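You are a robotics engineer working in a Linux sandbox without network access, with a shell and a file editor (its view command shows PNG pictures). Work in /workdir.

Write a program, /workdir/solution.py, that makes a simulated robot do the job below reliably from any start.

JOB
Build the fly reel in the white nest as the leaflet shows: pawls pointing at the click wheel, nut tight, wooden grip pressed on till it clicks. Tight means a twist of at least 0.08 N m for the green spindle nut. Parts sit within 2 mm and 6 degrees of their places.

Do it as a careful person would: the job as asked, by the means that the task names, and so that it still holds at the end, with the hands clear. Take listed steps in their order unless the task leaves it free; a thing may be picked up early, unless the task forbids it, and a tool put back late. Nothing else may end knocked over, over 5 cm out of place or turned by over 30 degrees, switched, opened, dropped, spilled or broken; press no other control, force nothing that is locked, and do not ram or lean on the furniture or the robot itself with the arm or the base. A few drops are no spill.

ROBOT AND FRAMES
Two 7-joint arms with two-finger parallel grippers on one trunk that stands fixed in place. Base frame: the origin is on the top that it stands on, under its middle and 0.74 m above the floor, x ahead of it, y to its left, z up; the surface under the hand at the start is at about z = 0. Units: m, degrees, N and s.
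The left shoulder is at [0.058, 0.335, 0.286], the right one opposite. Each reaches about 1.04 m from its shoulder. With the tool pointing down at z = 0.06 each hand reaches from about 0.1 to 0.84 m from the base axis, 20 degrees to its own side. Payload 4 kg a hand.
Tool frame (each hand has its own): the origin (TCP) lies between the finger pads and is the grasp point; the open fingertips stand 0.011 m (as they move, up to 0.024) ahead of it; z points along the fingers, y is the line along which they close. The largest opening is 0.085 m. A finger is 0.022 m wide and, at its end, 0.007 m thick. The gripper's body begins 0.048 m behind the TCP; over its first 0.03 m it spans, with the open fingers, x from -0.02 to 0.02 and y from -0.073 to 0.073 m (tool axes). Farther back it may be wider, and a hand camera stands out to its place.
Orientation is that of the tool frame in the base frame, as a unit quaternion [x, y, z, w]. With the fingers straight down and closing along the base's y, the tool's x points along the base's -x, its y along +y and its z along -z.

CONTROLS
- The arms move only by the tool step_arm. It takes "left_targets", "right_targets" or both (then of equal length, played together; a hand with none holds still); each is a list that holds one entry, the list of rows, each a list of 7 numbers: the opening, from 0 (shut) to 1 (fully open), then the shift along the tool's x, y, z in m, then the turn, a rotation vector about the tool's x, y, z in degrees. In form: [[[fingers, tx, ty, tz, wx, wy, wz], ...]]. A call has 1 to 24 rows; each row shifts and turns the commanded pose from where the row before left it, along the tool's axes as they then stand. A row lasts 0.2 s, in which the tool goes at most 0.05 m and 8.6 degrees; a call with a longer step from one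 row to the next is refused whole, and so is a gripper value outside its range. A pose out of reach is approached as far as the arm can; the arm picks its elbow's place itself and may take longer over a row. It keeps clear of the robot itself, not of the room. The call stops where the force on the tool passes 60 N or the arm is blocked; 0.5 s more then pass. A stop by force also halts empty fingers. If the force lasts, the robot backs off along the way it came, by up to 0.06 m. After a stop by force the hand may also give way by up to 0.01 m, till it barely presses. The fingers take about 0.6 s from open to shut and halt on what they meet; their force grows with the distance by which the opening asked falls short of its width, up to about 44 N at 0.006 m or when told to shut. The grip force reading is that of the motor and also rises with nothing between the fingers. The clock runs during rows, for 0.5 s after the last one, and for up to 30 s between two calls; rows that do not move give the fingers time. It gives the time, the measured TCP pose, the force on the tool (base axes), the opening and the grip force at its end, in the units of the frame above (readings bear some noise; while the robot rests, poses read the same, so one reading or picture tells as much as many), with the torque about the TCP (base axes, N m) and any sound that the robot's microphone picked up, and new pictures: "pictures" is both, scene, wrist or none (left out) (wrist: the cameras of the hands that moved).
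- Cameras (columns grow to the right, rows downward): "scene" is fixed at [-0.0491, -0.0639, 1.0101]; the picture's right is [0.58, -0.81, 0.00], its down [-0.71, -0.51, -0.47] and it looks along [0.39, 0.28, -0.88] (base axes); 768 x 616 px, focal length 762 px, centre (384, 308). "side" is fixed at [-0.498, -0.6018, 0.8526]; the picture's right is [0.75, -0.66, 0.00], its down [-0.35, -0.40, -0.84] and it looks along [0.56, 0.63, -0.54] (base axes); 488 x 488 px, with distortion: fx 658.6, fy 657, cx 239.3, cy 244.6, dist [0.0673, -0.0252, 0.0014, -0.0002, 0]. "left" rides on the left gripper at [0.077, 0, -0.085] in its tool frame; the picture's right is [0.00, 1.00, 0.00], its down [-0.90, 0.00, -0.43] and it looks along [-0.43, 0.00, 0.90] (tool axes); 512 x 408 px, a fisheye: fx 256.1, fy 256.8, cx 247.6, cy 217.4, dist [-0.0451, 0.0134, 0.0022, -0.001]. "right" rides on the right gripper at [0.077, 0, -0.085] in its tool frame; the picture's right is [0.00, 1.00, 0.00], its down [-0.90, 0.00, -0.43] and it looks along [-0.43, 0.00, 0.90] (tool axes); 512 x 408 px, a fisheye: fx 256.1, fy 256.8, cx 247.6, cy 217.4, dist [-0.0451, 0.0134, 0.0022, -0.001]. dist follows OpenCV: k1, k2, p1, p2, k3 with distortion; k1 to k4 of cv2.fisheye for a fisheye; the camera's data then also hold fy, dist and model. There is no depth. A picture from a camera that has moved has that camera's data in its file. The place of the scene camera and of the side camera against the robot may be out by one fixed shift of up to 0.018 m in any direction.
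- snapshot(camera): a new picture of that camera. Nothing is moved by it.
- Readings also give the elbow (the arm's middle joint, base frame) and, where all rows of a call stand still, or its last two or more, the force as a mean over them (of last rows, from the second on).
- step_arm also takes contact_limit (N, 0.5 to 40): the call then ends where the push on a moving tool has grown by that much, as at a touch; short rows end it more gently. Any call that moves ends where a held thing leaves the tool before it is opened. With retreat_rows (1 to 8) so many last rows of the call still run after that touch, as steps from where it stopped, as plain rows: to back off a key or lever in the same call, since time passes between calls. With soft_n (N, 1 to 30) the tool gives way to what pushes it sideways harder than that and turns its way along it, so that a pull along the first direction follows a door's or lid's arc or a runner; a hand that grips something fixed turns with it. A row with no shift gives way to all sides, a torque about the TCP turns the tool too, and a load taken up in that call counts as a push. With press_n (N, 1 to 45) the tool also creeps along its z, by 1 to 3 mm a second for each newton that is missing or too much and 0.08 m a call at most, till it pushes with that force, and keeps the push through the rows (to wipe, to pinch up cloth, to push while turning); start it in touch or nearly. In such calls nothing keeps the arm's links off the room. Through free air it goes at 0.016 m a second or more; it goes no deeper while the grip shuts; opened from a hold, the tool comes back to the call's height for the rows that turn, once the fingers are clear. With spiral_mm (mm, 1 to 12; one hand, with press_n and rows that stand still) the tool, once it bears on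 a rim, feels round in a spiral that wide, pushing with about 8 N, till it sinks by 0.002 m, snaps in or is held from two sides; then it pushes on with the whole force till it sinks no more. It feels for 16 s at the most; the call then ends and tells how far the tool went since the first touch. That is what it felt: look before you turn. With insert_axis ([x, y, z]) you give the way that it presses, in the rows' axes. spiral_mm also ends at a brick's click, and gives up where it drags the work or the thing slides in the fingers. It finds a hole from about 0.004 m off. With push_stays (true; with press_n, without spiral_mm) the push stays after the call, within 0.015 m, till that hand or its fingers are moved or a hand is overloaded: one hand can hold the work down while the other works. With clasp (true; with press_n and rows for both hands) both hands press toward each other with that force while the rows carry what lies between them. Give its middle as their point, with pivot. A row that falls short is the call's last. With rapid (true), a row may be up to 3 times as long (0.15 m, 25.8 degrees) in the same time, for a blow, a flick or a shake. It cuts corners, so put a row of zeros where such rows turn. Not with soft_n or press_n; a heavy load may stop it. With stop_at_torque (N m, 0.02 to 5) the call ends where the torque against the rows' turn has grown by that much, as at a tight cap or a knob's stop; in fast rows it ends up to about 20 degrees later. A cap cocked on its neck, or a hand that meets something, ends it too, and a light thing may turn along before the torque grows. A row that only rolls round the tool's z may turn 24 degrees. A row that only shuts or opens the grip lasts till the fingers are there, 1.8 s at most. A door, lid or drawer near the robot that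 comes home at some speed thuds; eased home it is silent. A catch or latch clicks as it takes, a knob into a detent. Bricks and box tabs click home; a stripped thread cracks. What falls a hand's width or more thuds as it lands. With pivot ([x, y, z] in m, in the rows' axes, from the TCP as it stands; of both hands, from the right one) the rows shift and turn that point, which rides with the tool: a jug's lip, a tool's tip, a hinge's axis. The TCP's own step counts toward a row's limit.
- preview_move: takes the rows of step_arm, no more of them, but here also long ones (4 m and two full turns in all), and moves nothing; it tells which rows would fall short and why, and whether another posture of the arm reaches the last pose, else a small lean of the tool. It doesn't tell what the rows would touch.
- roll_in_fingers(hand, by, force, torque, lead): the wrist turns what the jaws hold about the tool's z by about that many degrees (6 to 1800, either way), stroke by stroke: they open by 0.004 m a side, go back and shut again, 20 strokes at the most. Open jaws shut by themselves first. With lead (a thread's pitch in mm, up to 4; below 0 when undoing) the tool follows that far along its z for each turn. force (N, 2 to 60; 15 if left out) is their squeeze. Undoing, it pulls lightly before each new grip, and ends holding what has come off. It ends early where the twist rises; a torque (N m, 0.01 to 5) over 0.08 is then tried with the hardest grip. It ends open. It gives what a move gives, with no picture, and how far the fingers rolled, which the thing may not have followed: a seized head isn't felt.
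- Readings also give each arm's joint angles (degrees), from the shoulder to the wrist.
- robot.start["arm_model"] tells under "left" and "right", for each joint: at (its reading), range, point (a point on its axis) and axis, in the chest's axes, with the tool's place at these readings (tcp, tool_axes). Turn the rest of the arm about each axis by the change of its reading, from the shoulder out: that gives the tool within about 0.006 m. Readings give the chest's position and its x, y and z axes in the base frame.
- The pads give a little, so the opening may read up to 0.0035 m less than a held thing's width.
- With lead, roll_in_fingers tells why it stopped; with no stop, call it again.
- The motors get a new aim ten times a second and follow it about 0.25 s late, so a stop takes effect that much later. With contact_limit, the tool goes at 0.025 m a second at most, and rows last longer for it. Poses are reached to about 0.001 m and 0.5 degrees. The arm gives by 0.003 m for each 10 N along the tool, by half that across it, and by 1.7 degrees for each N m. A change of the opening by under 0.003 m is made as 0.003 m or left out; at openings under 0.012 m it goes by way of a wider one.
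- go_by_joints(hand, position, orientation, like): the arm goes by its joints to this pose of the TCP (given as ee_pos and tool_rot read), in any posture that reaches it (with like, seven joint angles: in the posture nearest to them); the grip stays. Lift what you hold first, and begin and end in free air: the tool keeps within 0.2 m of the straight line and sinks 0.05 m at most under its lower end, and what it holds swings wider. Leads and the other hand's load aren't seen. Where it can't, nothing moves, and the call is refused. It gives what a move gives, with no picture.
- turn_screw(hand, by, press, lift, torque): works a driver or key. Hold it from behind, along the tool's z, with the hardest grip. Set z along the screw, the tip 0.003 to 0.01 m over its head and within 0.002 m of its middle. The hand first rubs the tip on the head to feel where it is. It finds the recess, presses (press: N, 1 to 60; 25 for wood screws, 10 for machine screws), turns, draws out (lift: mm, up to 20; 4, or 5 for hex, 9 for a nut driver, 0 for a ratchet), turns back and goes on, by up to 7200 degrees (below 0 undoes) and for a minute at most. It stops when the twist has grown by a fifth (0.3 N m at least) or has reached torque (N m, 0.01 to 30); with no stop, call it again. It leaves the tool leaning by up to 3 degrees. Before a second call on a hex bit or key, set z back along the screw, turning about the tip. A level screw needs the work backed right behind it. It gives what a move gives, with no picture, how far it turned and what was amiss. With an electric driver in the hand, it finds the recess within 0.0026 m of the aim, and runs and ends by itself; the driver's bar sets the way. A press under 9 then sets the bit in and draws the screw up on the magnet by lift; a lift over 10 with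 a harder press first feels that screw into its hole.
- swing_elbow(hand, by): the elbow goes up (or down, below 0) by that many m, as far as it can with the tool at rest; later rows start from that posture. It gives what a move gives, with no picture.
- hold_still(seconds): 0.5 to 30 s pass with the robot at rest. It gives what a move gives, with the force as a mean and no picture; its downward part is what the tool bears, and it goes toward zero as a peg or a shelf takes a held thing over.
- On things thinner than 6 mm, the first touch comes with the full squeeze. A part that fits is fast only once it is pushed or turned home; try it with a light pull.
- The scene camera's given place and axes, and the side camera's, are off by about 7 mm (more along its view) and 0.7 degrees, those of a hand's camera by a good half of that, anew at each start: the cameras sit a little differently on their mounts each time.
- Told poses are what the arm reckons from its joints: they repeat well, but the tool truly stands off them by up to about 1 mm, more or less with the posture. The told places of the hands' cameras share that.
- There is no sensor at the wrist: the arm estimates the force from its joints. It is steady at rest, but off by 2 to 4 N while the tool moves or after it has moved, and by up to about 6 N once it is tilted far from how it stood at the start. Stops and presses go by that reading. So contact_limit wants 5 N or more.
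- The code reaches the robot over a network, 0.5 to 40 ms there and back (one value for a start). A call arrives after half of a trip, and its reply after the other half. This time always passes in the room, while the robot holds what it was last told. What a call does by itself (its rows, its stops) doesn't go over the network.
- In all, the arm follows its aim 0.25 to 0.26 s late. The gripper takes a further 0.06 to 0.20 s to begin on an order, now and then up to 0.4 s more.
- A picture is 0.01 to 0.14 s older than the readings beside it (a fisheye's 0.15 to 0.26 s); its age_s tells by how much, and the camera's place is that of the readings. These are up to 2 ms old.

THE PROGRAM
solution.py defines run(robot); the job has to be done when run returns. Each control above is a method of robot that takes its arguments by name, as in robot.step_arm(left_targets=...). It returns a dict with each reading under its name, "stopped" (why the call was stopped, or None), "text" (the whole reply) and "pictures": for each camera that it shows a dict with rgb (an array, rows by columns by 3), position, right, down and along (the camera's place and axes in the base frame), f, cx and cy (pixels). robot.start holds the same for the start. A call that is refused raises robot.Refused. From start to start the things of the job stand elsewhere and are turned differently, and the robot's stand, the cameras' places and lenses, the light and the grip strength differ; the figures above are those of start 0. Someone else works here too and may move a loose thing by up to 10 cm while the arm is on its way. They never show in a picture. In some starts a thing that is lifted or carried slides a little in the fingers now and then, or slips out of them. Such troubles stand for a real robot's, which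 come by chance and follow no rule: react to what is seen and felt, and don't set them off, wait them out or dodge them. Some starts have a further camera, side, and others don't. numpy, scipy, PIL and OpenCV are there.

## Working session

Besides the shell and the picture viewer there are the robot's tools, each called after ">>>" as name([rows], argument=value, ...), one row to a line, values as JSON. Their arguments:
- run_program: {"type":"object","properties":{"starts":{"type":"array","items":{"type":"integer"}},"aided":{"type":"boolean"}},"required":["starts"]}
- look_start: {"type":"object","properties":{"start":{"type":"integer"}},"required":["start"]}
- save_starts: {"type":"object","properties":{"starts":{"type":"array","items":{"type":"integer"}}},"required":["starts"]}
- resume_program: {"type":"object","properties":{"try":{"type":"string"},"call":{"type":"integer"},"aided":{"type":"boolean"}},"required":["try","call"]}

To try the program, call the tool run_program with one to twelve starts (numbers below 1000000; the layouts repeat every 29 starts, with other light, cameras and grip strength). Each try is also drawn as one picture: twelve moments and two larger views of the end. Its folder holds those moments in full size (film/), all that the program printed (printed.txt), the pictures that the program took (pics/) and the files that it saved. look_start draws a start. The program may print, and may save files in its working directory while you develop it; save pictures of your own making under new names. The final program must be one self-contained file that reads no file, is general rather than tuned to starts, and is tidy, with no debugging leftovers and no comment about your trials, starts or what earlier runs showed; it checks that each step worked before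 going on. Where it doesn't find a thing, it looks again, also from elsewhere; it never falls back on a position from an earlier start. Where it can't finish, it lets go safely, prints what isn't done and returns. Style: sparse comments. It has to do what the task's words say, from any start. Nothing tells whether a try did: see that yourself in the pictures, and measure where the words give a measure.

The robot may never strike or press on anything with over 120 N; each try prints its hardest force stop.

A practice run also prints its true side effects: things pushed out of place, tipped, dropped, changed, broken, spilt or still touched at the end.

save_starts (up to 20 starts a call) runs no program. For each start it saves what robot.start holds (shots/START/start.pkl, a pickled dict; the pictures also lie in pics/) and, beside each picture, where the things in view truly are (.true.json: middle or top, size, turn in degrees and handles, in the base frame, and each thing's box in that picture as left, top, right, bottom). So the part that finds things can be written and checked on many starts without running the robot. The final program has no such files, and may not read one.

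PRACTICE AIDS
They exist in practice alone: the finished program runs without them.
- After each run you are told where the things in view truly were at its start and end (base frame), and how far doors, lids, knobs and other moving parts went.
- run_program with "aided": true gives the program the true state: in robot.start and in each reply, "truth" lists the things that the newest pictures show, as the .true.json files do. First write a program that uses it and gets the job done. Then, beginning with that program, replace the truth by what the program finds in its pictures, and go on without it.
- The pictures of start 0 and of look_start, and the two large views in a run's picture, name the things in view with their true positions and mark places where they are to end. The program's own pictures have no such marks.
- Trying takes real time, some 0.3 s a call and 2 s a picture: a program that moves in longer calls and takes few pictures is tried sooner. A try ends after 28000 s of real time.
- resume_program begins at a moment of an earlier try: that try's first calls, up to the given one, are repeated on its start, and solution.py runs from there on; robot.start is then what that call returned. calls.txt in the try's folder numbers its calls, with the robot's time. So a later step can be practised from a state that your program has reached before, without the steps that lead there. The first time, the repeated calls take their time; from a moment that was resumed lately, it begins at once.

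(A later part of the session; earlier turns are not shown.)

```bash
cd /workdir; head -62 runs/004_start13/printed.txt | cut -c1-330 | cut -d' ' -f2-; python3 -c "
import pickle,cv2,numpy as np
from scipy.spatial.transform import Rotation as Rot
np.set_printoptions(precision=2,suppress=True,linewidth=200)
L=pickle.load(open('runs/004_start13/log.pkl','rb'))
for e in L[::3]:
    h=e['side'];p=e['pic'];d=e['read'];R=Rot.from_quat(d[h+'_tool_rot']).as_matrix()
    print(e['tag'],h,1000*R.T@(p['position']-d[h+'_ee_pos']),1000*R.T@p['right'],1000*R.T@p['along'],[(t['centre'],t['yaw']) for t in d.get('truth',[]) if 'frame' in t['name']])
ims=[e['pic']['rgb'][...,::-1] for e in L if e['tag']=='frame']
cv2.imwrite('v/a.png',np.vstack([np.hstack(ims[i:i+4]) for i in (0,4,8,12)]))
"
```

```text
right [ 0.35 -0.2   0.3 ] err mm [ 0.2 -1.  -0.1] deg [-0.04 -0.16 -0.  ] None 2.7 [-40.9, 33.2, -99.7, 104.0, 32.9, 83.3, 175.2] [2.1, 0.2, -0.4] 0.0853
None, 'text': 'left hand would fall short: row 2 (row 2: joint 4 at its end (1 is at the shoulder); short by 0.029 m and 0.0 degrees; no clear posture reaches the last pose from here; it does with the tool turned by [0.0, 15.0, 0.0] degrees about the base axes)', 'left hand would fall short': 'row 2 (row 2: joint 4 a
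left [0.32 0.15 0.15] err mm [-0.3  0.3  0. ] deg [-0.11 -0.23  0.11] None 4.6 [-18.0, 38.2, -78.1, 122.0, 45.5, 58.5, 95.1] [-1.5, 0.0, 0.6] 0.0853
left [0.297 0.104 0.09 ] err mm [-0.8 -0.5  0. ] deg [-0.11  0.11  0.11] None 5.7 [-1.0, 43.3, -66.5, 124.5, 54.6, 50.5, 79.9] [-1.1, -0.3, 0.2] 0.0853
left [0.297 0.104 0.09 ] err mm [ 0.5 -0.2  0.5] deg [-0.15  0.06 -0.28] None 8.1 [4.2, 36.2, -55.1, 124.6, 45.6, 42.6, 44.3] [-0.8, -0.8, 1.2] 0.0853
left [0.297 0.104 0.09 ] err mm [-0.8  0.2 -0.8] deg [ 0.32  0.16 -0.16] None 10.5 [11.7, 30.9, -43.1, 125.4, 36.5, 36.3, 8.8] [-0.6, -1.1, -0.3] 0.0853
left [0.297 0.104 0.09 ] err mm [ 0.2 -0.2 -0.6] deg [-0.15 -0.06 -0.08] None 12.9 [20.2, 27.5, -30.3, 125.2, 24.8, 33.2, -24.0] [-0.3, -1.2, 0.0] 0.0853
left [0.297 0.104 0.09 ] err mm [-0.1 -0.4  0.3] deg [ 0.23 -0.23  0.11] None 15.3 [29.2, 25.3, -18.7, 125.3, 15.1, 31.7, -59.0] [0.0, -1.1, 0.6] 0.0853
left [0.297 0.104 0.09 ] err mm [-0.2  0.4 -0.2] deg [-0.21 -0.09 -0.03] None 17.8 [39.1, 23.8, -5.3, 126.2, 4.0, 29.9, -92.6] [-1.2, -1.7, -1.0] 0.0853
left [0.297 0.104 0.09 ] err mm [-0.7 -0.2 -0.3] deg [ 0.34  0.23 -0.11] None 20.2 [30.9, 25.1, -16.9, 125.5, 14.5, 31.3, -58.8] [-2.5, -0.1, 1.0] 0.0853
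left [0.297 0.104 0.09 ] err mm [0.4 0.3 0.5] deg [-0.08  0.24 -0.  ] None 23.8 [11.1, 31.0, -43.4, 124.9, 35.6, 36.9, 10.2] [-1.7, -0.9, 0.9] 0.0853
left [0.297 0.104 0.09 ] err mm [ 0.1 -0.2  0.2] deg [ 0.11  0.11 -0.23] None 27.4 [-1.2, 43.1, -66.4, 124.5, 54.4, 50.1, 80.2] [-1.3, -1.7, 1.5] 0.0853
left [0.297 0.104 0.04 ] err mm [ 0.5  0.4 -0.6] deg [0.11 0.23 0.23] None 29.1 [3.9, 48.4, -58.3, 127.0, 65.0, 44.4, 72.3] [-1.6, -0.9, 0.7] 0.0853
left [0.367 0.104 0.06 ] err mm [0.4 0.  0.1] deg [-0.36 -0.19  0.05] None 31.0 [-8.0, 65.5, -69.5, 99.3, 46.6, 71.8, 105.2] [-1.2, -0.6, 1.0] 0.0853
left [0.367 0.104 0.12 ] err mm [ 0.1  0.5 -0.2] deg [ 0.   -0.23  0.11] None 32.8 [-8.4, 48.0, -72.6, 113.2, 53.6, 62.1, 91.3] [-1.4, -0.8, 1.1] 0.0853
left [0.297 0.104 0.09 ] err mm [-0.5  0.2  0.9] deg [-0.09 -0.07  0.14] None 35.1 [29.8, 31.8, -46.9, 139.9, 83.8, 46.5, 33.1] [-0.8, 0.2, -0.5] 0.0853
left [0.349 0.294 0.12 ] err mm [ 0.   0.3 -0.8] deg [ 0.52  0.33 -0.15] None 37.7 [-43.8, 35.1, -70.4, 128.7, 45.8, 48.1, 103.0] [-1.8, -0.2, 0.0] 0.0853
left [0.349 0.294 0.07 ] err mm [ 0.5 -0.3  0. ] deg [-0.47  0.03 -0.17] None 38.6 [-34.3, 39.3, -59.0, 131.9, 56.7, 41.1, 92.9] [-1.2, 0.4, -0.4] 0.0853
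left [0.3866 0.3077 0.03  ] err mm [1.31 1.82 5.7 ] deg [-1.07 -0.54  0.08] None 40.2 [-31.4, 45.5, -52.1, 127.2, 63.3, 40.5, 93.0] [-2.6, 1.8, 17.5] 0.0855
left [0.349 0.294 0.07 ] err mm [-2.3 -0.8 -5.3] deg [1.35 0.24 0.19] None 41.9 [-35.5, 39.7, -58.3, 133.2, 58.1, 38.2, 93.1] [-1.7, 0.5, 1.1] 0.0853
left [0.349 0.294 0.07 ] err mm [ 0.4  0.4 -0.1] deg [-0.12  0.19 -0.09] None 43.6 [-28.8, 33.6, -48.1, 132.2, 47.8, 33.5, 58.2] [-0.7, -0.7, 0.0] 0.0853
left [0.3659 0.3303 0.03  ] err mm [-1.   -0.25 -0.4 ] deg [-0.25 -0.03  0.  ] None 45.2 [-28.4, 39.4, -39.1, 131.6, 57.5, 28.4, 57.1] [-1.3, -1.3, 0.3] 0.0853
left [0.349 0.294 0.07 ] err mm [ 0.3 -0.2  0.3] deg [ 0.06 -0.1   0.07] None 46.8 [-28.1, 33.2, -47.5, 132.4, 47.8, 33.1, 58.1] [-2.0, -1.0, -0.5] 0.0853
left [0.349 0.294 0.07 ] err mm [ 0.1  0.3 -0.3] deg [-0.09  0.07 -0.2 ] None 48.5 [-19.8, 29.0, -34.8, 132.5, 36.1, 27.8, 25.4] [-0.5, -0.5, 0.2] 0.0853
left [0.3353 0.3316 0.03  ] err mm [-0.02  0.21  1.2 ] deg [0.36 0.31 0.05] None 50.2 [-17.9, 32.8, -22.5, 137.9, 47.8, 16.0, 22.2] [-0.4, -0.4, 5.0] 0.0864
left [0.349 0.294 0.07 ] err mm [-1.   0.1 -1.6] deg [-0.07 -0.09  0.05] None 51.8 [-19.9, 29.3, -35.5, 132.8, 37.7, 27.8, 23.7] [-1.2, -1.1, 1.2] 0.0853
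left [0.349 0.294 0.07 ] err mm [ 0.5 -0.5  0.5] deg [-0.05 -0.22 -0.29] None 53.6 [-10.7, 26.3, -22.9, 132.6, 24.1, 25.1, -7.4] [0.2, 0.4, 0.3] 0.0853
left [0.3127 0.3109 0.03  ] err mm [ 0.35  0.5  -0.7 ] deg [-0.06  0.25  0.18] None 55.2 [-4.1, 30.7, -10.3, 141.9, 33.2, 9.2, -12.4] [-0.8, -0.9, 0.4] 0.0853
left [0.349 0.294 0.07 ] err mm [-0.1 -0.4  0.8] deg [ 0.09 -0.14 -0.29] None 56.8 [-10.8, 26.2, -23.1, 132.8, 24.7, 25.0, -8.0] [-2.1, -1.1, 0.5] 0.0853
left [0.349 0.294 0.07 ] err mm [-0.1  0.8 -1. ] deg [-0.43 -0.19 -0.04] None 58.5 [-2.1, 24.8, -10.6, 133.3, 10.5, 22.5, -37.4] [-1.0, -0.7, 0.7] 0.0853
left [0.3114 0.2803 0.03  ] err mm [0.39 0.38 0.2 ] deg [ 0.34  0.06 -0.04] None 60.2 [8.6, 30.1, -3.4, 141.4, 13.2, 8.9, -44.6] [-1.5, -1.5, 2.0] 0.0853
left [0.349 0.294 0.07 ] err mm [-0.8  0.2 -0.3] deg [-0.11 -0.02  0.08] None 61.8 [-2.6, 24.8, -11.9, 133.4, 12.7, 22.7, -40.0] [-1.2, -3.2, -0.7] 0.0853
left [0.349 0.294 0.07 ] err mm [-0.2  0.  -0.4] deg [-0.09  0.35 -0.09] None 63.5 [8.4, 24.0, 1.7, 133.8, -1.3, 22.0, -70.8] [-1.4, -1.5, -0.5] 0.0853
left [0.3321 0.2577 0.03  ] err mm [ 0.1  -0.15  0.3 ] deg [ 0.12 -0.19 -0.35] None 65.1 [15.3, 30.8, 1.3, 136.9, -3.9, 12.5, -75.8] [-0.5, 0.2, 0.7] 0.0853
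left [0.349 0.294 0.07 ] err mm [-0.2  0.3  0.6] deg [0.   0.   0.07] None 66.7 [8.0, 23.9, 1.6, 133.6, -1.8, 22.6, -69.8] [-0.7, -1.5, 0.2] 0.0853
left [0.349 0.294 0.07 ] err mm [ 0.5 -0.3 -1.2] deg [-0.07 -0.09 -0.11] None 68.4 [17.1, 24.3, 13.2, 134.1, -14.3, 22.7, -102.0] [-2.1, 0.3, 0.6] 0.0853
left [0.3627 0.2564 0.03  ] err mm [-0.68 -0.81 -0.6 ] deg [0.29 0.22 0.05] None 70.1 [21.3, 32.5, 10.2, 131.8, -18.5, 17.3, -104.9] [-1.3, -1.2, 0.1] 0.0853
left [0.349 0.294 0.07 ] err mm [ 0.  -0.3  1. ] deg [-0.16 -0.03  0.05] None 71.7 [17.9, 24.0, 14.1, 134.0, -14.5, 23.3, -101.6] [-2.0, -1.9, -0.4] 0.0853
left [0.349 0.294 0.07 ] err mm [ 0.5 -0.2 -0.7] deg [-0.09  0.14 -0.04] None 73.4 [27.2, 25.5, 26.2, 134.1, -25.9, 25.2, -134.5] [-1.3, -1.0, -0.1] 0.0853
left [0.3853 0.2771 0.03  ] err mm [-0.95 -0.2  -1.5 ] deg [ 0.14  0.09 -0.4 ] None 75.0 [24.0, 34.3, 20.2, 129.0, -32.2, 21.5, -132.0] [-2.6, -0.7, 0.7] 0.0853
left [0.349 0.294 0.07 ] err mm [ 0.3 -0.2  0.5] deg [-0.25 -0.06  0.07] None 76.7 [27.8, 25.1, 26.9, 134.4, -26.6, 25.0, -133.8] [-0.1, -1.7, 0.2] 0.0853
left [0.349 0.294 0.15 ] err mm [ 0.3  0.2 -0.4] deg [-0.09  0.14  0.18] None 77.5 [39.1, 13.3, 38.4, 128.4, -12.2, 41.9, -147.2] [-0.8, -0.8, 0.1] 0.0853
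left [0.35 0.4  0.2 ] err mm [0.6 0.1 0.7] deg [-0.21 -0.15  0.08] None 81.5 [7.0, 6.9, 23.4, 121.5, -3.7, 52.3, -1.4] [-0.2, -2.6, 0.7] 0.0853
left [0.35 0.4  0.2 ] err mm [-0.1 -0.1 -0.5] deg [ 0.1  -0.24  0.34] None 84.6 [-2.9, 6.7, 11.9, 121.6, -1.5, 51.7, 95.8] [-1.3, -0.7, 0.7] 0.0853
left [0.3499 0.3999 0.1995] err mm [0.1 0.  0. ] deg [-0.09  0.07 -0.32] None 86.3 [-2.8, 6.8, 11.9, 121.6, -1.5, 51.7, 95.6] [-1.3, -0.6, 0.7] 0.0853
left [0.35   0.3999 0.1995] err mm [0. 0. 0.] deg [0. 0. 0.] None 88.9 [-2.8, 6.8, 11.9, 121.6, -1.5, 51.7, 95.6] [-1.2, -0.6, 0.7] 0.0685
left [0.35   0.3999 0.1995] err mm [0. 0. 0.] deg [0. 0. 0.] None 91.7 [-2.8, 6.8, 11.9, 121.6, -1.5, 51.7, 95.6] [-1.3, -0.7, 0.7] 0.0512
left [0.35   0.3999 0.1995] err mm [0. 0. 0.] deg [0. 0. 0.] None 94.3 [-2.8, 6.8, 11.9, 121.6, -1.5, 51.7, 95.6] [-1.2, -0.7, 0.7] 0.0344
left [0.35   0.3999 0.1995] err mm [0. 0. 0.] deg [0. 0. 0.] None 97.0 [-2.8, 6.8, 11.9, 121.6, -1.5, 51.7, 95.6] [-1.2, -0.7, 0.6] 0.0252
left [0.35   0.3999 0.1995] err mm [0. 0. 0.] deg [0. 0. 0.] None 99.6 [-2.8, 6.8, 11.9, 121.6, -1.5, 51.7, 95.6] [-1.2, -0.6, 0.7] 0.0172
left [0.35   0.3999 0.1995] err mm [0. 0. 0.] deg [0. 0. 0.] None 102.2 [-2.8, 6.8, 11.9, 121.6, -1.5, 51.7, 95.6] [-1.2, -0.7, 0.7] 0.0088
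left [0.35   0.3999 0.1995] err mm [0. 0. 0.] deg [0. 0. 0.] None 104.8 [-2.8, 6.8, 11.9, 121.6, -1.5, 51.7, 95.6] [-1.3, -0.7, 0.6] 0.0
right [0.297 0.104 0.15 ] err mm [-0.3  1.1 -0.9] deg [0.46 0.23 0.11] None 108.0 [33.7, 43.7, -48.5, 88.5, 34.9, 64.4, 90.0] [0.3, 1.9, -0.1] 0.0853
right [0.297 0.104 0.09 ] err mm [-0.1  0.5  0.3] deg [-0.34 -0.23  0.11] None 109.1 [35.1, 47.6, -44.9, 93.2, 39.5, 55.6, 86.3] [0.4, 0.3, 1.3] 0.0853
right [0.297 0.104 0.09 ] err mm [ 0.3 -0.2 -0.3] deg [-0.06  0.15  0.03] None 111.5 [40.7, 44.0, -33.8, 93.2, 29.3, 51.8, 49.4] [2.2, 0.9, -0.3] 0.0853
right [0.297 0.104 0.09 ] err mm [-0.1 -0.2 -0.2] deg [0.24 0.08 0.  ] None 113.9 [47.3, 41.3, -22.1, 93.4, 18.8, 49.1, 13.1] [0.4, 2.8, -0.9] 0.0853
right [0.297 0.104 0.09 ] err mm [ 0.4 -0.5 -0.3] deg [-0.27 -0.24  0.08] None 116.3 [55.2, 39.7, -9.6, 93.4, 8.6, 48.0, -23.6] [0.6, 1.5, -0.9] 0.0853
right [0.297 0.104 0.09 ] err mm [-0.3  1.   1.3] deg [0.23 0.   0.11] None 118.8 [62.7, 38.7, 2.4, 94.1, -2.2, 47.1, -59.5] [1.2, 0.7, -0.2] 0.0853
right [0.297 0.104 0.09 ] err mm [-0.2  0.  -0.5] deg [-0.11  0.04  0.18] None 121.2 [70.5, 39.3, 14.7, 94.3, -12.5, 48.1, -95.8] [-0.7, 1.7, 0.5] 0.0853
right [0.297 0.104 0.09 ] err mm [0.1 0.3 0.2] deg [-0.11  0.23 -0.11] None 123.6 [62.9, 38.8, 2.5, 94.0, -1.9, 47.2, -59.6] [1.3, -0.3, -1.4] 0.0853
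right [0.297 0.104 0.09 ] err mm [ 0.2 -0.1  0.3] deg [-0.08  0.08 -0.16] None 127.2 [47.6, 41.2, -22.0, 93.5, 19.1, 49.0, 12.9] [0.9, 1.8, 0.5] 0.0853
right [0.297 0.104 0.09 ] err mm [ 0.2 -0.3  0.5] deg [-0.23  0.   -0.23] None 130.8 [34.8, 47.7, -45.0, 93.1, 39.1, 55.8, 87.1] [-0.4, -0.4, 0.8] 0.0853
nest left [ 77.37   1.25 -83.65] [   0.4 1000.    -0.8] [-432.6     0.96  901.64] [([0.349, 0.294, 0.031], -21.0)]
nest left [ 77.12   1.66 -83.88] [  -1.35 1000.06    0.91] [-430.01   -1.45  902.87] [([0.349, 0.294, 0.031], -21.0)]
nest left [ 77.63   1.51 -83.9 ] [  -0.11 1000.03    0.61] [-428.91   -0.58  903.31] [([0.349, 0.294, 0.031], -21.0)]
nest left [ 77.17   1.12 -83.85] [  -0.2  1000.01   -0.3 ] [-431.91    0.23  901.84] [([0.349, 0.294, 0.031], -21.0)]
nest left [ 77.33   1.46 -83.63] [   0.01 1000.01   -0.55] [-432.24    0.45  901.81] [([0.349, 0.294, 0.031], -21.0)]
frame left [ 77.54   1.78 -83.75] [  -0.89 1000.      0.96] [-431.74   -1.2   901.99] [([0.355, 0.286, 0.031], -22.0)]
frame left [ 77.3    1.14 -83.72] [   0.39 1000.07    1.12] [-431.42   -0.88  902.2 ] [([0.361, 0.298, 0.051], -21.0)]
frame left [ 77.32   1.63 -83.75] [  -0.81 1000.      1.14] [-428.43   -1.4   903.56] [([0.349, 0.281, 0.031], -7.0)]
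frame left [ 77.42   1.44 -84.11] [  -0.49 1000.01   -1.24] [-427.58    0.92  903.97] [([0.349, 0.281, 0.031], -7.0)]
frame left [ 77.51   1.46 -83.61] [   0.33 1000.     -2.08] [-430.21    1.98  902.78] [([0.349, 0.281, 0.031], -7.0)]
grip left [ 77.56   1.58 -83.52] [  -0.89 1000.07    2.16] [-432.08   -2.42  901.82] [([0.349, 0.281, 0.031], -7.0)]
grip left [ 77.56   1.58 -83.52] [  -0.89 1000.07    2.16] [-432.08   -2.42  901.82] [([0.349, 0.281, 0.031], -7.0)]
grip left [ 77.56   1.58 -83.52] [  -0.99 1000.05    2.16] [-432.08   -2.42  901.82] [([0.349, 0.281, 0.031], -7.0)]
nest right [ 76.82   0.74 -85.1 ] [   0.5  1000.     -1.64] [-428.28    1.64  903.7 ] [([0.349, 0.281, 0.031], -7.0)]
nest right [ 77.     0.69 -85.14] [ -0.78 999.99   1.45] [-429.76   -1.6   902.87] [([0.349, 0.281, 0.031], -7.0)]
nest right [ 76.8   1.  -85.4] [  -1.2  1000.01   -0.4 ] [-431.1    -0.17  902.31] [([0.349, 0.281, 0.031], -7.0)]
nest right [ 76.81   0.61 -85.14] [   0.93 1000.03   -2.11] [-431.4     2.19  902.15] [([0.349, 0.281, 0.031], -7.0)]
```

View /workdir/v/a.png

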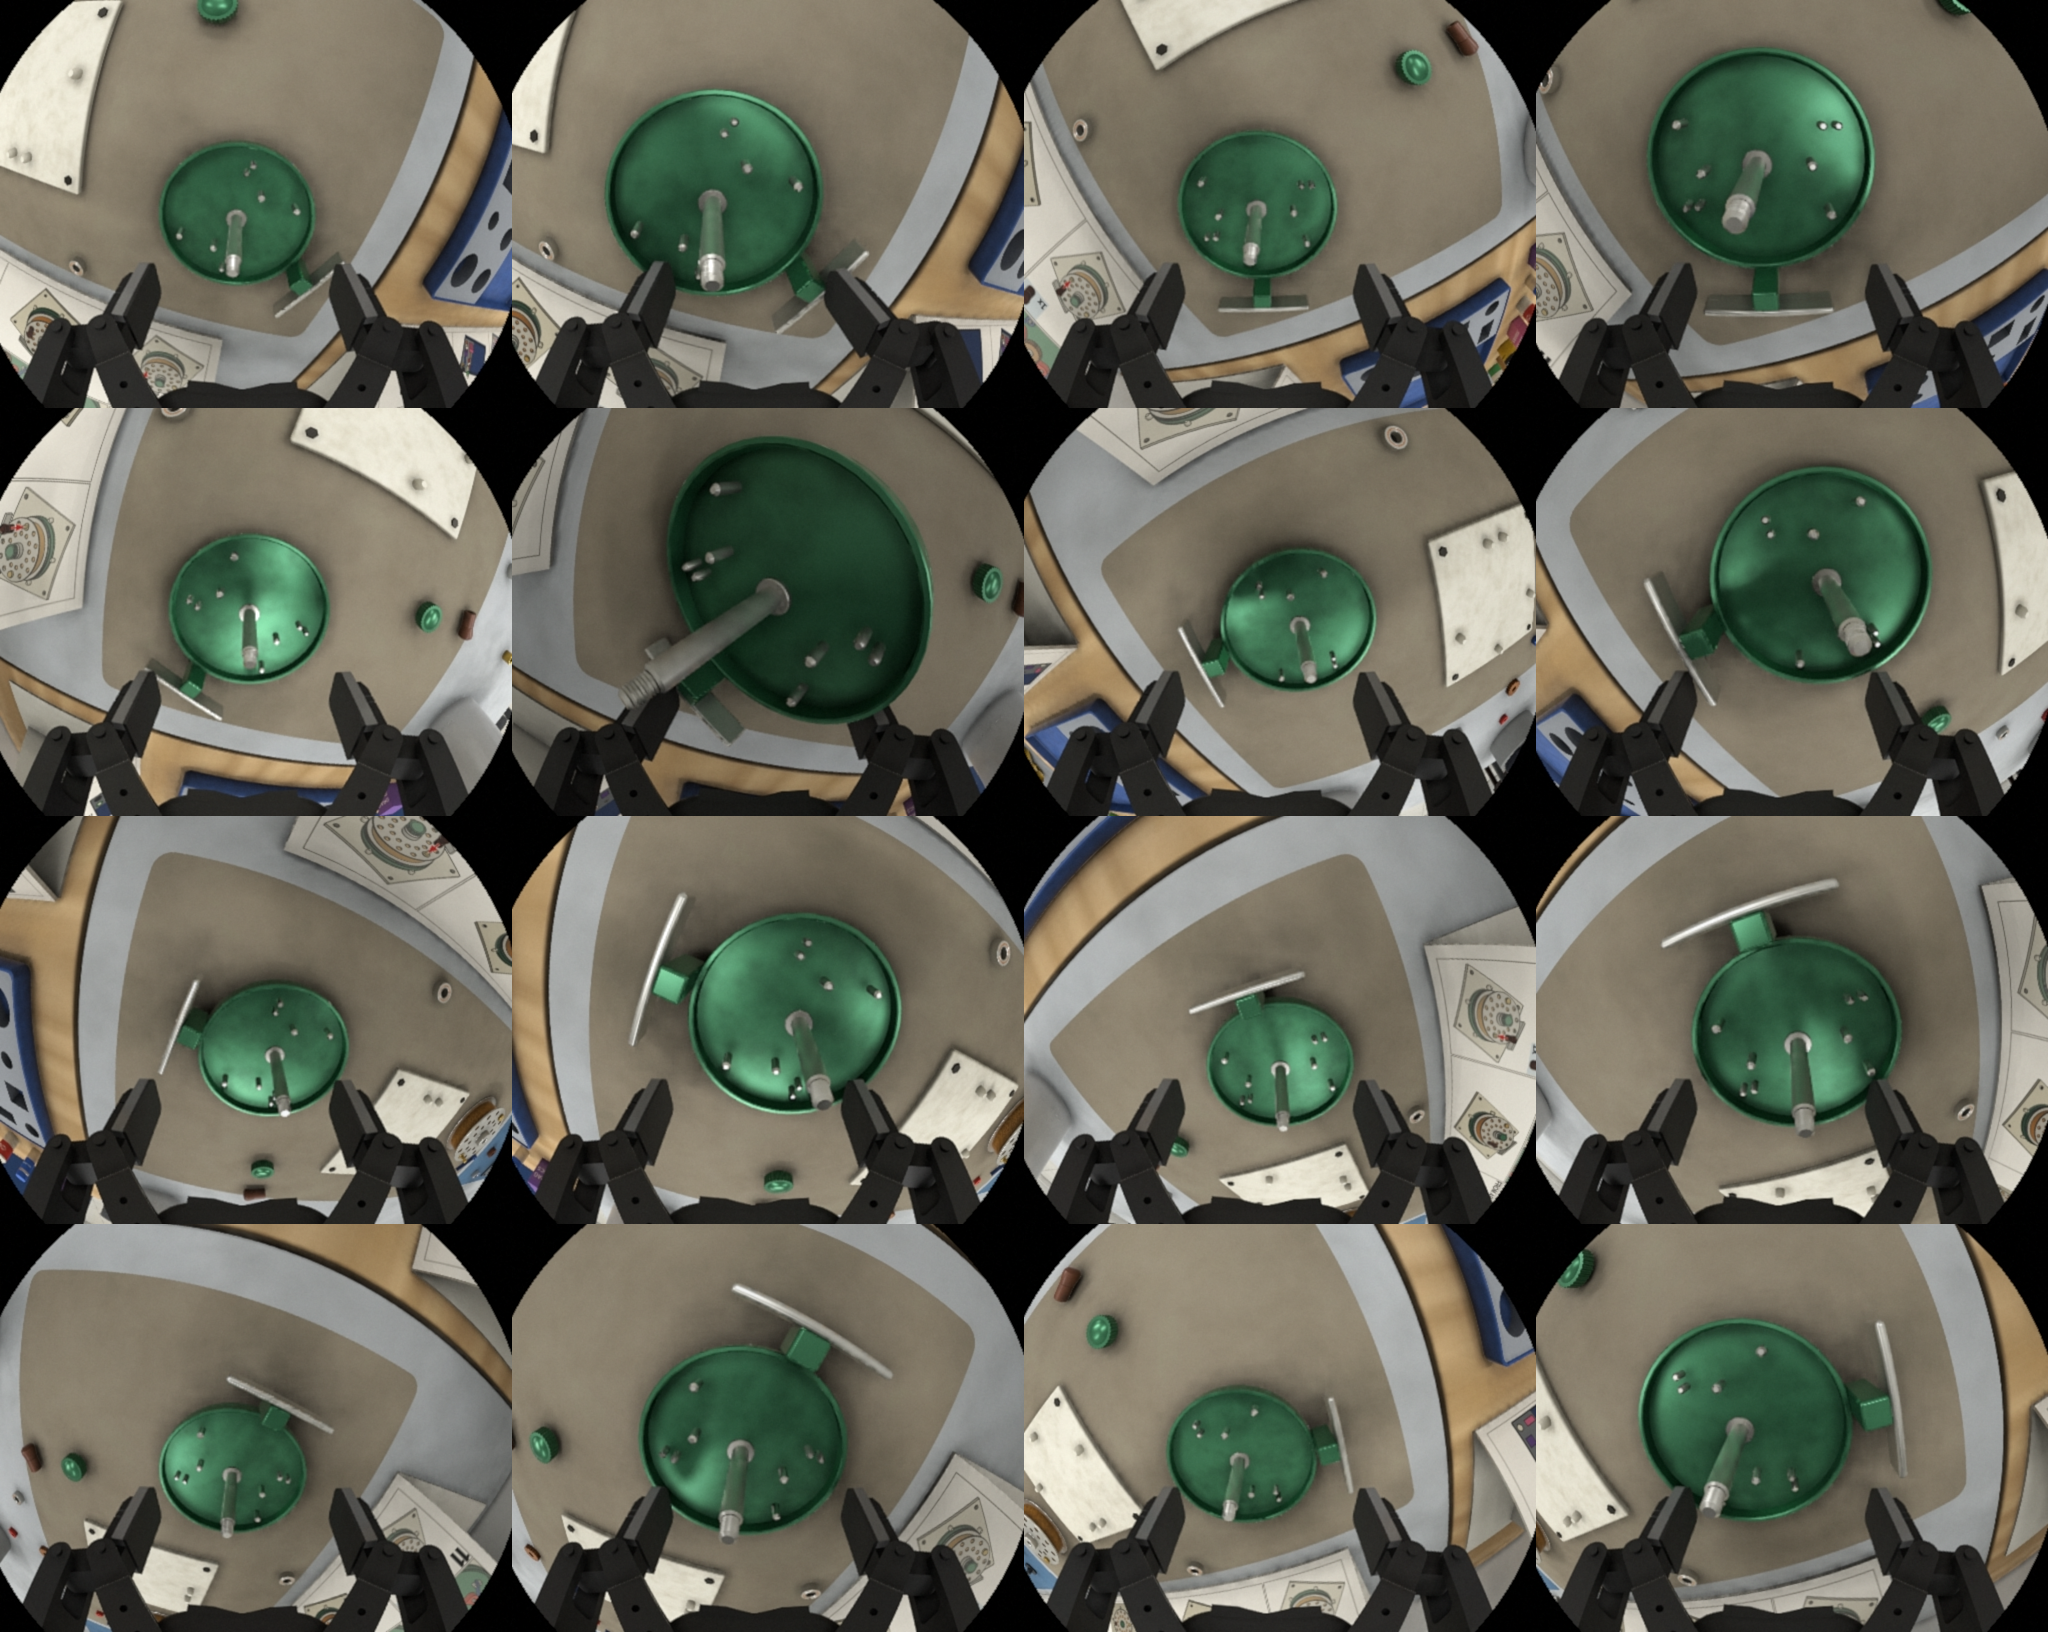

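```bash
cd /workdir; cat > camlib.py <<'E'
import numpy as np, cv2, pickle
from scipy.spatial.transform import Rotation as Rot
from scipy.optimize import least_squares
np.set_printoptions(precision=3,suppress=True,linewidth=200)
class Cam:
    def __init__(s,pic,corr=None):
        s.rgb=pic['rgb']; s.p=np.array(pic['position'],float)
        M=np.array([pic['right'],pic['down'],pic['along']],float).T
        U,_,V=np.linalg.svd(M); s.R=U@V
        s.f=np.array([pic['f'],pic.get('fy',pic['f'])]); s.c=np.array([pic['cx'],pic['cy']]); s.k=np.array(pic['dist'])
        if corr is not None:
            s.p=s.p+s.R@corr[:3]; s.R=s.R@Rot.from_rotvec(corr[3:6]).as_matrix()
            if len(corr)>6: s.c=s.c+corr[6:8]; s.f=s.f*(1+corr[8])
    def proj(s,P):
        q=(np.asarray(P,float)-s.p)@s.R
        r=np.hypot(q[...,0],q[...,1])+1e-12; t=np.arctan2(r,q[...,2]); t2=t*t
        d=t*(1+t2*(s.k[0]+t2*(s.k[1]+t2*(s.k[2]+t2*s.k[3]))))
        return q[...,:2]*(d/r)[...,None]*s.f+s.c
    def ray(s,uv):
        m=(np.asarray(uv,float)-s.c)/s.f; d=np.linalg.norm(m,axis=-1)+1e-12; t=d.copy()
        for _ in range(8):
            t2=t*t; t=d/(1+t2*(s.k[0]+t2*(s.k[1]+t2*(s.k[2]+t2*s.k[3]))))
        q=np.concatenate([m*(np.sin(t)/d)[...,None],np.cos(t)[...,None]],-1)
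        return q@s.R.T
    def hit(s,uv,z):
        r=s.ray(uv); return s.p+r*((z-s.p[2])/r[...,2])[...,None]
    def plan(s,c,z,half,res):
        n=int(round(half/res)); g=np.arange(-n,n+1)*res
        X,Y=np.meshgrid(c[0]+g,c[1]-g)
        uv=s.proj(np.stack([X,Y,np.full_like(X,z)],-1)).astype(np.float32)
        return cv2.remap(s.rgb,uv[...,0],uv[...,1],cv2.INTER_CUBIC)
E
cat > cal1.py <<'E'
from camlib import *
L=pickle.load(open('runs/004_start13/log.pkl','rb'))
def screw(cam,P):
    uv=cam.proj(P); g=cam.rgb.astype(np.float32).mean(2)
    sc=np.linalg.norm(P-cam.p); rad=0.004/sc*256
    if not(12<uv[0]<500 and 12<uv[1]<396): return None
    m=(g<0.45*np.percentile(g,90)).astype(np.uint8)
    n,lab,st,ce=cv2.connectedComponentsWithStats(m)
    best=None
    for i in range(1,n):
        if 0.3<st[i,4]/(np.pi*rad**2)<1.6 and np.linalg.norm(ce[i]-uv)<22: best=i
    if best is None: return None
    b=(lab==best).astype(np.uint8); d=cv2.dilate(b,np.ones((5,5))); ring=cv2.dilate(d,np.ones((3,3)))-d
    bg=np.median(g[ring>0]); 
    if g[ring>0].min()<0.7*bg: return None
    lo=np.percentile(g[b>0],30)
    w=np.clip((bg*0.9-g)/(bg*0.9-lo*1.3),0,1)*d; ys,xs=np.mgrid[:408,:512]
    return np.array([(w*xs).sum(),(w*ys).sum()])/w.sum()
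c0=Cam(L[0]['pic'])
import sys
for side in ('left','right'):
    E=[e for e in L if e['tag']=='nest' and e['side']==side]
    P0=np.array([[0.297+a*0.060,0.104+b*0.057,0.007] for a,b in((1,1),(1,-1),(-1,-1),(-1,1))])
    obs=[]
    for i,e in enumerate(E):
        c=Cam(e['pic'])
        for j in range(4):
            uv=screw(c,P0[j])
            if uv is not None: obs.append((i,j,uv))
    print(len(obs),[(i,j) for i,j,_ in obs])
    for extra in (0,3):
        def res(x):
            cs=[Cam(e['pic'],x[12:]) for e in E]; P=x[:12].reshape(4,3)
            return np.concatenate([cs[i].proj(P[j])-uv for i,j,uv in obs])
        r=least_squares(res,np.r_[P0.ravel(),np.zeros(6+extra)],x_scale=np.r_[np.full(18,1e-3),[1,1,1e-3][:extra]])
        P=r.x[:12].reshape(4,3)*1000
        print(side,P,'\ncorr',r.x[12:15]*1000,np.degrees(r.x[15:18]),r.x[18:],'rms',r.fun.std())
        print([round(np.linalg.norm(P[i]-P[(i+1)%4]),2) for i in range(4)])
    f=r.fun.reshape(-1,2)
    for i in range(len(E)):
        ff=f[[k for k,o in enumerate(obs) if o[0]==i]]
        print(i,ff.mean(0),ff.std(0))
E
python3 cal1.py
```

```text
52 [(0, 0), (0, 1), (0, 2), (0, 3), (1, 0), (1, 1), (1, 2), (1, 3), (2, 0), (2, 1), (2, 2), (2, 3), (3, 0), (3, 1), (3, 2), (3, 3), (4, 0), (4, 1), (4, 2), (4, 3), (5, 0), (5, 1), (5, 2), (5, 3), (6, 0), (6, 1), (6, 2), (6, 3), (7, 0), (7, 1), (7, 2), (7, 3), (8, 0), (8, 1), (8, 2), (8, 3), (9, 0), (9, 1), (9, 2), (9, 3), (10, 0), (10, 1), (10, 2), (10, 3), (11, 0), (11, 1), (11, 2), (11, 3), (12, 0), (12, 1), (12, 2), (12, 3)]
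left [[359.431 160.722   6.531]
 [362.504  44.679   6.342]
 [242.561  41.516   6.09 ]
 [239.448 157.613   5.98 ]] 
corr [ 0.445 -0.842  1.51 ] [-0.109 -0.068 -0.227] [] rms 0.2539897199997932
[np.float64(116.08), np.float64(119.99), np.float64(116.14), np.float64(120.02)]
left [[359.431 160.692   6.593]
 [362.474  44.677   6.38 ]
 [242.572  41.563   6.147]
 [239.487 157.58    6.075]] 
corr [ 0.534 -0.769  2.177] [-0.219  0.035 -0.215] [ 0.551  0.544 -0.003] rms 0.25087058819963814
[np.float64(116.06), np.float64(119.94), np.float64(116.06), np.float64(119.99)]
0 [ 0.217 -0.156] [0.077 0.05 ]
1 [-0.277 -0.06 ] [0.146 0.04 ]
2 [-0.198 -0.072] [0.12  0.095]
3 [-0.426 -0.054] [0.066 0.126]
4 [-0.127  0.197] [0.102 0.108]
5 [0.404 0.454] [0.04  0.123]
6 [0.012 0.216] [0.087 0.102]
7 [-0.031 -0.207] [0.068 0.054]
8 [0.105 0.184] [0.181 0.107]
9 [ 0.298 -0.302] [0.151 0.053]
10 [-0.224 -0.028] [0.179 0.126]
11 [-0.087 -0.117] [0.112 0.152]
12 [ 0.334 -0.055] [0.189 0.032]
51 [(0, 0), (0, 1), (0, 2), (0, 3), (1, 0), (1, 1), (1, 2), (1, 3), (2, 0), (2, 1), (2, 2), (2, 3), (3, 0), (3, 1), (3, 2), (3, 3), (4, 0), (4, 1), (4, 2), (4, 3), (5, 0), (5, 1), (5, 2), (5, 3), (6, 0), (6, 1), (6, 2), (6, 3), (7, 0), (7, 1), (7, 2), (7, 3), (8, 0), (8, 1), (8, 2), (8, 3), (9, 0), (9, 2), (9, 3), (10, 0), (10, 1), (10, 2), (10, 3), (11, 0), (11, 1), (11, 2), (11, 3), (12, 0), (12, 1), (12, 2), (12, 3)]
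right [[358.923 160.513   6.744]
 [362.405  44.756   6.484]
 [242.701  41.154   6.216]
 [239.254 157.009   6.414]] 
corr [-1.479 -1.243  7.713] [ 0.184  0.579 -0.343] [] rms 0.1732261273576302
[np.float64(115.81), np.float64(119.76), np.float64(115.91), np.float64(119.72)]
right [[358.913 160.529   6.779]
 [362.419  44.761   6.538]
 [242.713  41.143   6.27 ]
 [239.246 156.996   6.461]] 
corr [-1.525 -1.301  8.114] [ 0.338  0.5   -0.356] [-0.399 -0.742 -0.002] rms 0.17144021929760403
[np.float64(115.82), np.float64(119.76), np.float64(115.9), np.float64(119.72)]
0 [-0.076 -0.27 ] [0.157 0.088]
1 [ 0.096 -0.038] [0.063 0.131]
2 [0.044 0.312] [0.081 0.028]
3 [0.116 0.171] [0.133 0.073]
4 [-0.28   0.162] [0.075 0.047]
5 [-0.008  0.039] [0.071 0.074]
6 [ 0.103 -0.165] [0.148 0.167]
7 [ 0.023 -0.274] [0.091 0.075]
8 [0.023 0.14 ] [0.149 0.143]
9 [-0.007 -0.045] [0.054 0.062]
10 [0.039 0.   ] [0.025 0.082]
11 [-0.007 -0.034] [0.078 0.052]
12 [-0.068 -0.01 ] [0.178 0.093]
```

```bash
cd /workdir; cat > geo1.py <<'E'
from camlib import *
L=pickle.load(open('runs/004_start13/log.pkl','rb'))
corr=np.r_[np.array([0.445,-0.842,1.51])/1000,np.radians([-0.109,-0.068,-0.227])]
F=[Cam(e['pic'],corr) for e in L if e['tag']=='frame'][6:]
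c=np.array([0.3500,0.2730])
ims=[]
for z in (0.003,0.005,0.009,0.011,0.013,0.015):
    im=np.mean([f.plan(c,z,0.07,0.0002) for f in F[1::2]],0).astype(np.uint8)[...,::-1].copy()
    cv2.putText(im,str(z),(5,20),0,0.7,(255,255,255),2); ims.append(im)
cv2.imwrite('v/a.png',np.vstack([np.hstack(ims[:3]),np.hstack(ims[3:])]))
E
python3 geo1.py
```

```text
(no output)
```

View /workdir/v/a.png

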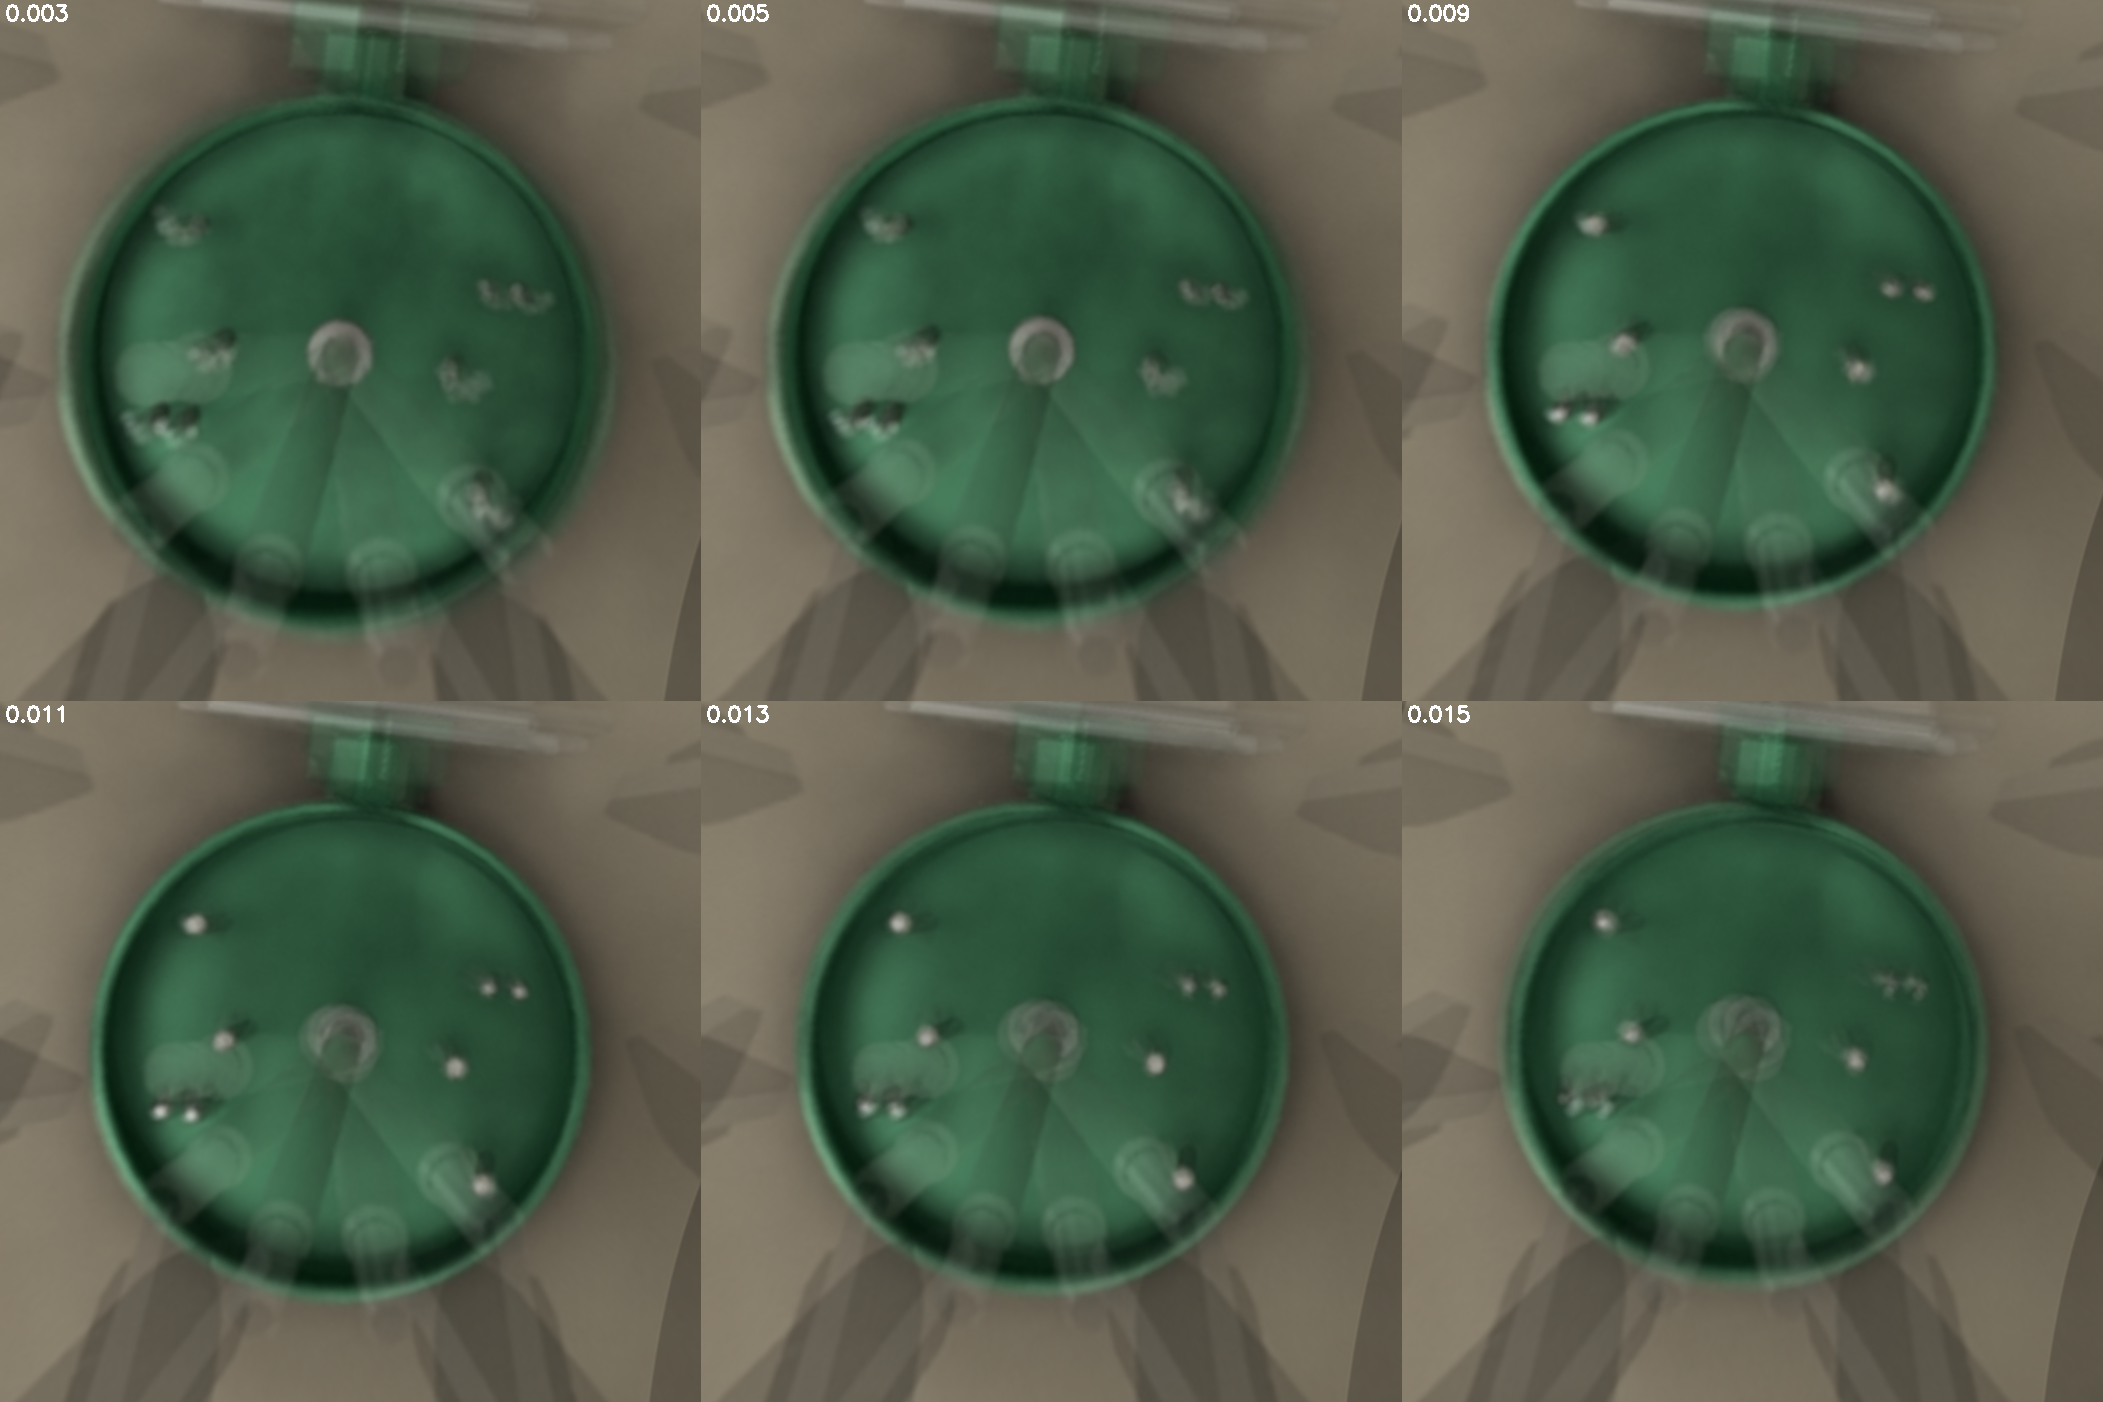

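```bash
cd /workdir; cat > devlib.py <<'E'
import numpy as np, math, pickle
from scipy.spatial.transform import Rotation as Rot
np.set_printoptions(precision=4, suppress=True, linewidth=200)
LOG = []
def down(yaw=0.0, pitch=0.0):
    R = np.array([[-1., 0, 0], [0, 1, 0], [0, 0, -1]])
    return Rot.from_euler('z', yaw, degrees=True).as_matrix() @ Rot.from_euler('y', -pitch, degrees=True).as_matrix() @ R

class Arm:
    def __init__(s, robot, side):
        s.robot, s.side = robot, side
        s.grip = 1.0
        s.read(robot.start); s.cp, s.cR = s.p, s.R
    def read(s, r):
        s.r = r
        s.p = np.array(r[s.side + '_ee_pos']); s.R = Rot.from_quat(r[s.side + '_tool_rot']).as_matrix()
    def rows(s, p, R, step=0.04, turn=8.0):
        rv = Rot.from_matrix(s.cR.T @ R).as_rotvec()
        n = max(1, math.ceil(max(np.linalg.norm(p - s.cp) / step, np.degrees(np.linalg.norm(rv)) / turn)))
        rows = []
        for i in range(n):
            Ri = s.cR @ Rot.from_rotvec(rv * i / n).as_matrix()
            rows.append([s.grip] + list(Ri.T @ (p - s.cp) / n) + list(np.degrees(rv) / n))
        return rows
    def move(s, p=None, R=None, step=0.04, turn=8.0, hold=0, **kw):
        R = s.cR if R is None else R
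        p = s.cp if p is None else np.array(p, float)
        rows = s.rows(p, R, step, turn) + [[s.grip] + [0] * 6] * hold
        for i in range(0, len(rows), 24):
            r = s.robot.step_arm(**{s.side + '_targets': [rows[i:i + 24]]}, **kw)
        s.read(r)
        s.cp, s.cR = p, R
        print('move', s.side, np.round(p, 4), 'err', np.round((s.p - p) * 1000, 2), np.round(np.degrees(Rot.from_matrix(s.R @ R.T).as_rotvec()), 2), r['stopped'], r['time_s'], r[s.side + '_wrist_force'], r[s.side + '_grip_width'], r[s.side + '_grip_force'])
        if r['stopped'] or np.linalg.norm(s.p - p) > 0.01: s.cp, s.cR = s.p, s.R
        return r
    def snap(s, tag=''):
        r = s.robot.snapshot(camera=s.side)
        LOG.append(dict(tag=tag, side=s.side, pic=r['pictures'][s.side], cp=s.cp, cR=s.cR, read={k: v for k, v in s.r.items() if k != 'pictures'}))
        return r
def save():
    pickle.dump(LOG, open('log.pkl', 'wb'))
E
cat > exp.py <<'E'
def run(robot):
    L, A = Arm(robot, 'left'), Arm(robot, 'right')
    L.move([0.35, 0.45, 0.3], down(30))
    nest = np.array([0.301, 0.101, 0])
    A.move(nest + [0, 0, 0.15], down(-45))
    A.move(nest + [0, 0, 0.04], down(-45)); A.snap('fine')
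    A.move(); A.snap('fine')
    A.move(); A.snap('fine')
    for d in [(0.2,0,0)]*4+[(-0.2,0,0)]*4+[(0,0.3,0)]*3+[(0,-0.3,0)]*3+[(0,0,-10),(0,0,10),(30,0,0),(-30,0,0),(0,30,0),(0,-30,0)]:
        A.move(A.cp + np.array(d) / 1000); A.snap('fine')
    for yaw in (0, -90, -180):
        A.move(nest + [0, 0, 0.04], down(yaw),hold=1); A.snap('nest')
    A.move([0.25, -0.0, 0.12], down(-90))
    A.move([0.22, 0.08, 0.05], down(-90))
    A.move([0.19, 0.1, 0.05], down(-90))
    for g in (0, 0.1, 0.2, 0.35, 0.6, 1):
        A.grip = g
        A.move([0.19, 0.11, 0.035], down(0), hold=4)
        r = A.move([0.19, 0.11, 0.0], step=0.004, contact_limit=6)
        print(A.p, r['stopped'])
        A.move(hold=2); print(A.p)
        A.move(A.cp+[0,0,0.001],hold=2); print(A.p)
        A.move(A.cp+[0,0,0.001],hold=2); print(A.p); A.snap('touch')
        A.move([0.19, 0.11, 0.035])
    print(r['text'])
    A.grip = 0.3
    for name, x, y, yaws in (('wheel',0.149,0.047,(-120,)),('spring',0.205,-0.003,(-120,-180,-60)),('bearing',0.126,0.142,(-90,)),('pawl',0.222,-0.103,(-60,-130)),('nut',0.224,0.231,(0,)),('grip',0.169,0.218,(23,-67)),('spacer',0.041,0.216,(-150,)),('spool',0.33,-0.047,(-60,-150,-240))):
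        for yaw in yaws:
            P = np.array([x, y, 0.0])
            A.move([A.cp[0], A.cp[1], 0.1]); A.move(P + [0, 0, 0.1], down(yaw))
            h = 0.05 if name != 'spool' else 0.075
            R = down(yaw, 15)
            A.move(P + [0, 0, h] - down(yaw)[:, 0] * 0.085, R, hold=1); A.snap(name)
            A.move(P + [0, 0, h] - down(yaw)[:, 0] * 0.0, down(yaw, 25), hold=1); A.snap(name)
    save()
E
cat devlib.py exp.py > solution.py
```

```text
(no output)
```

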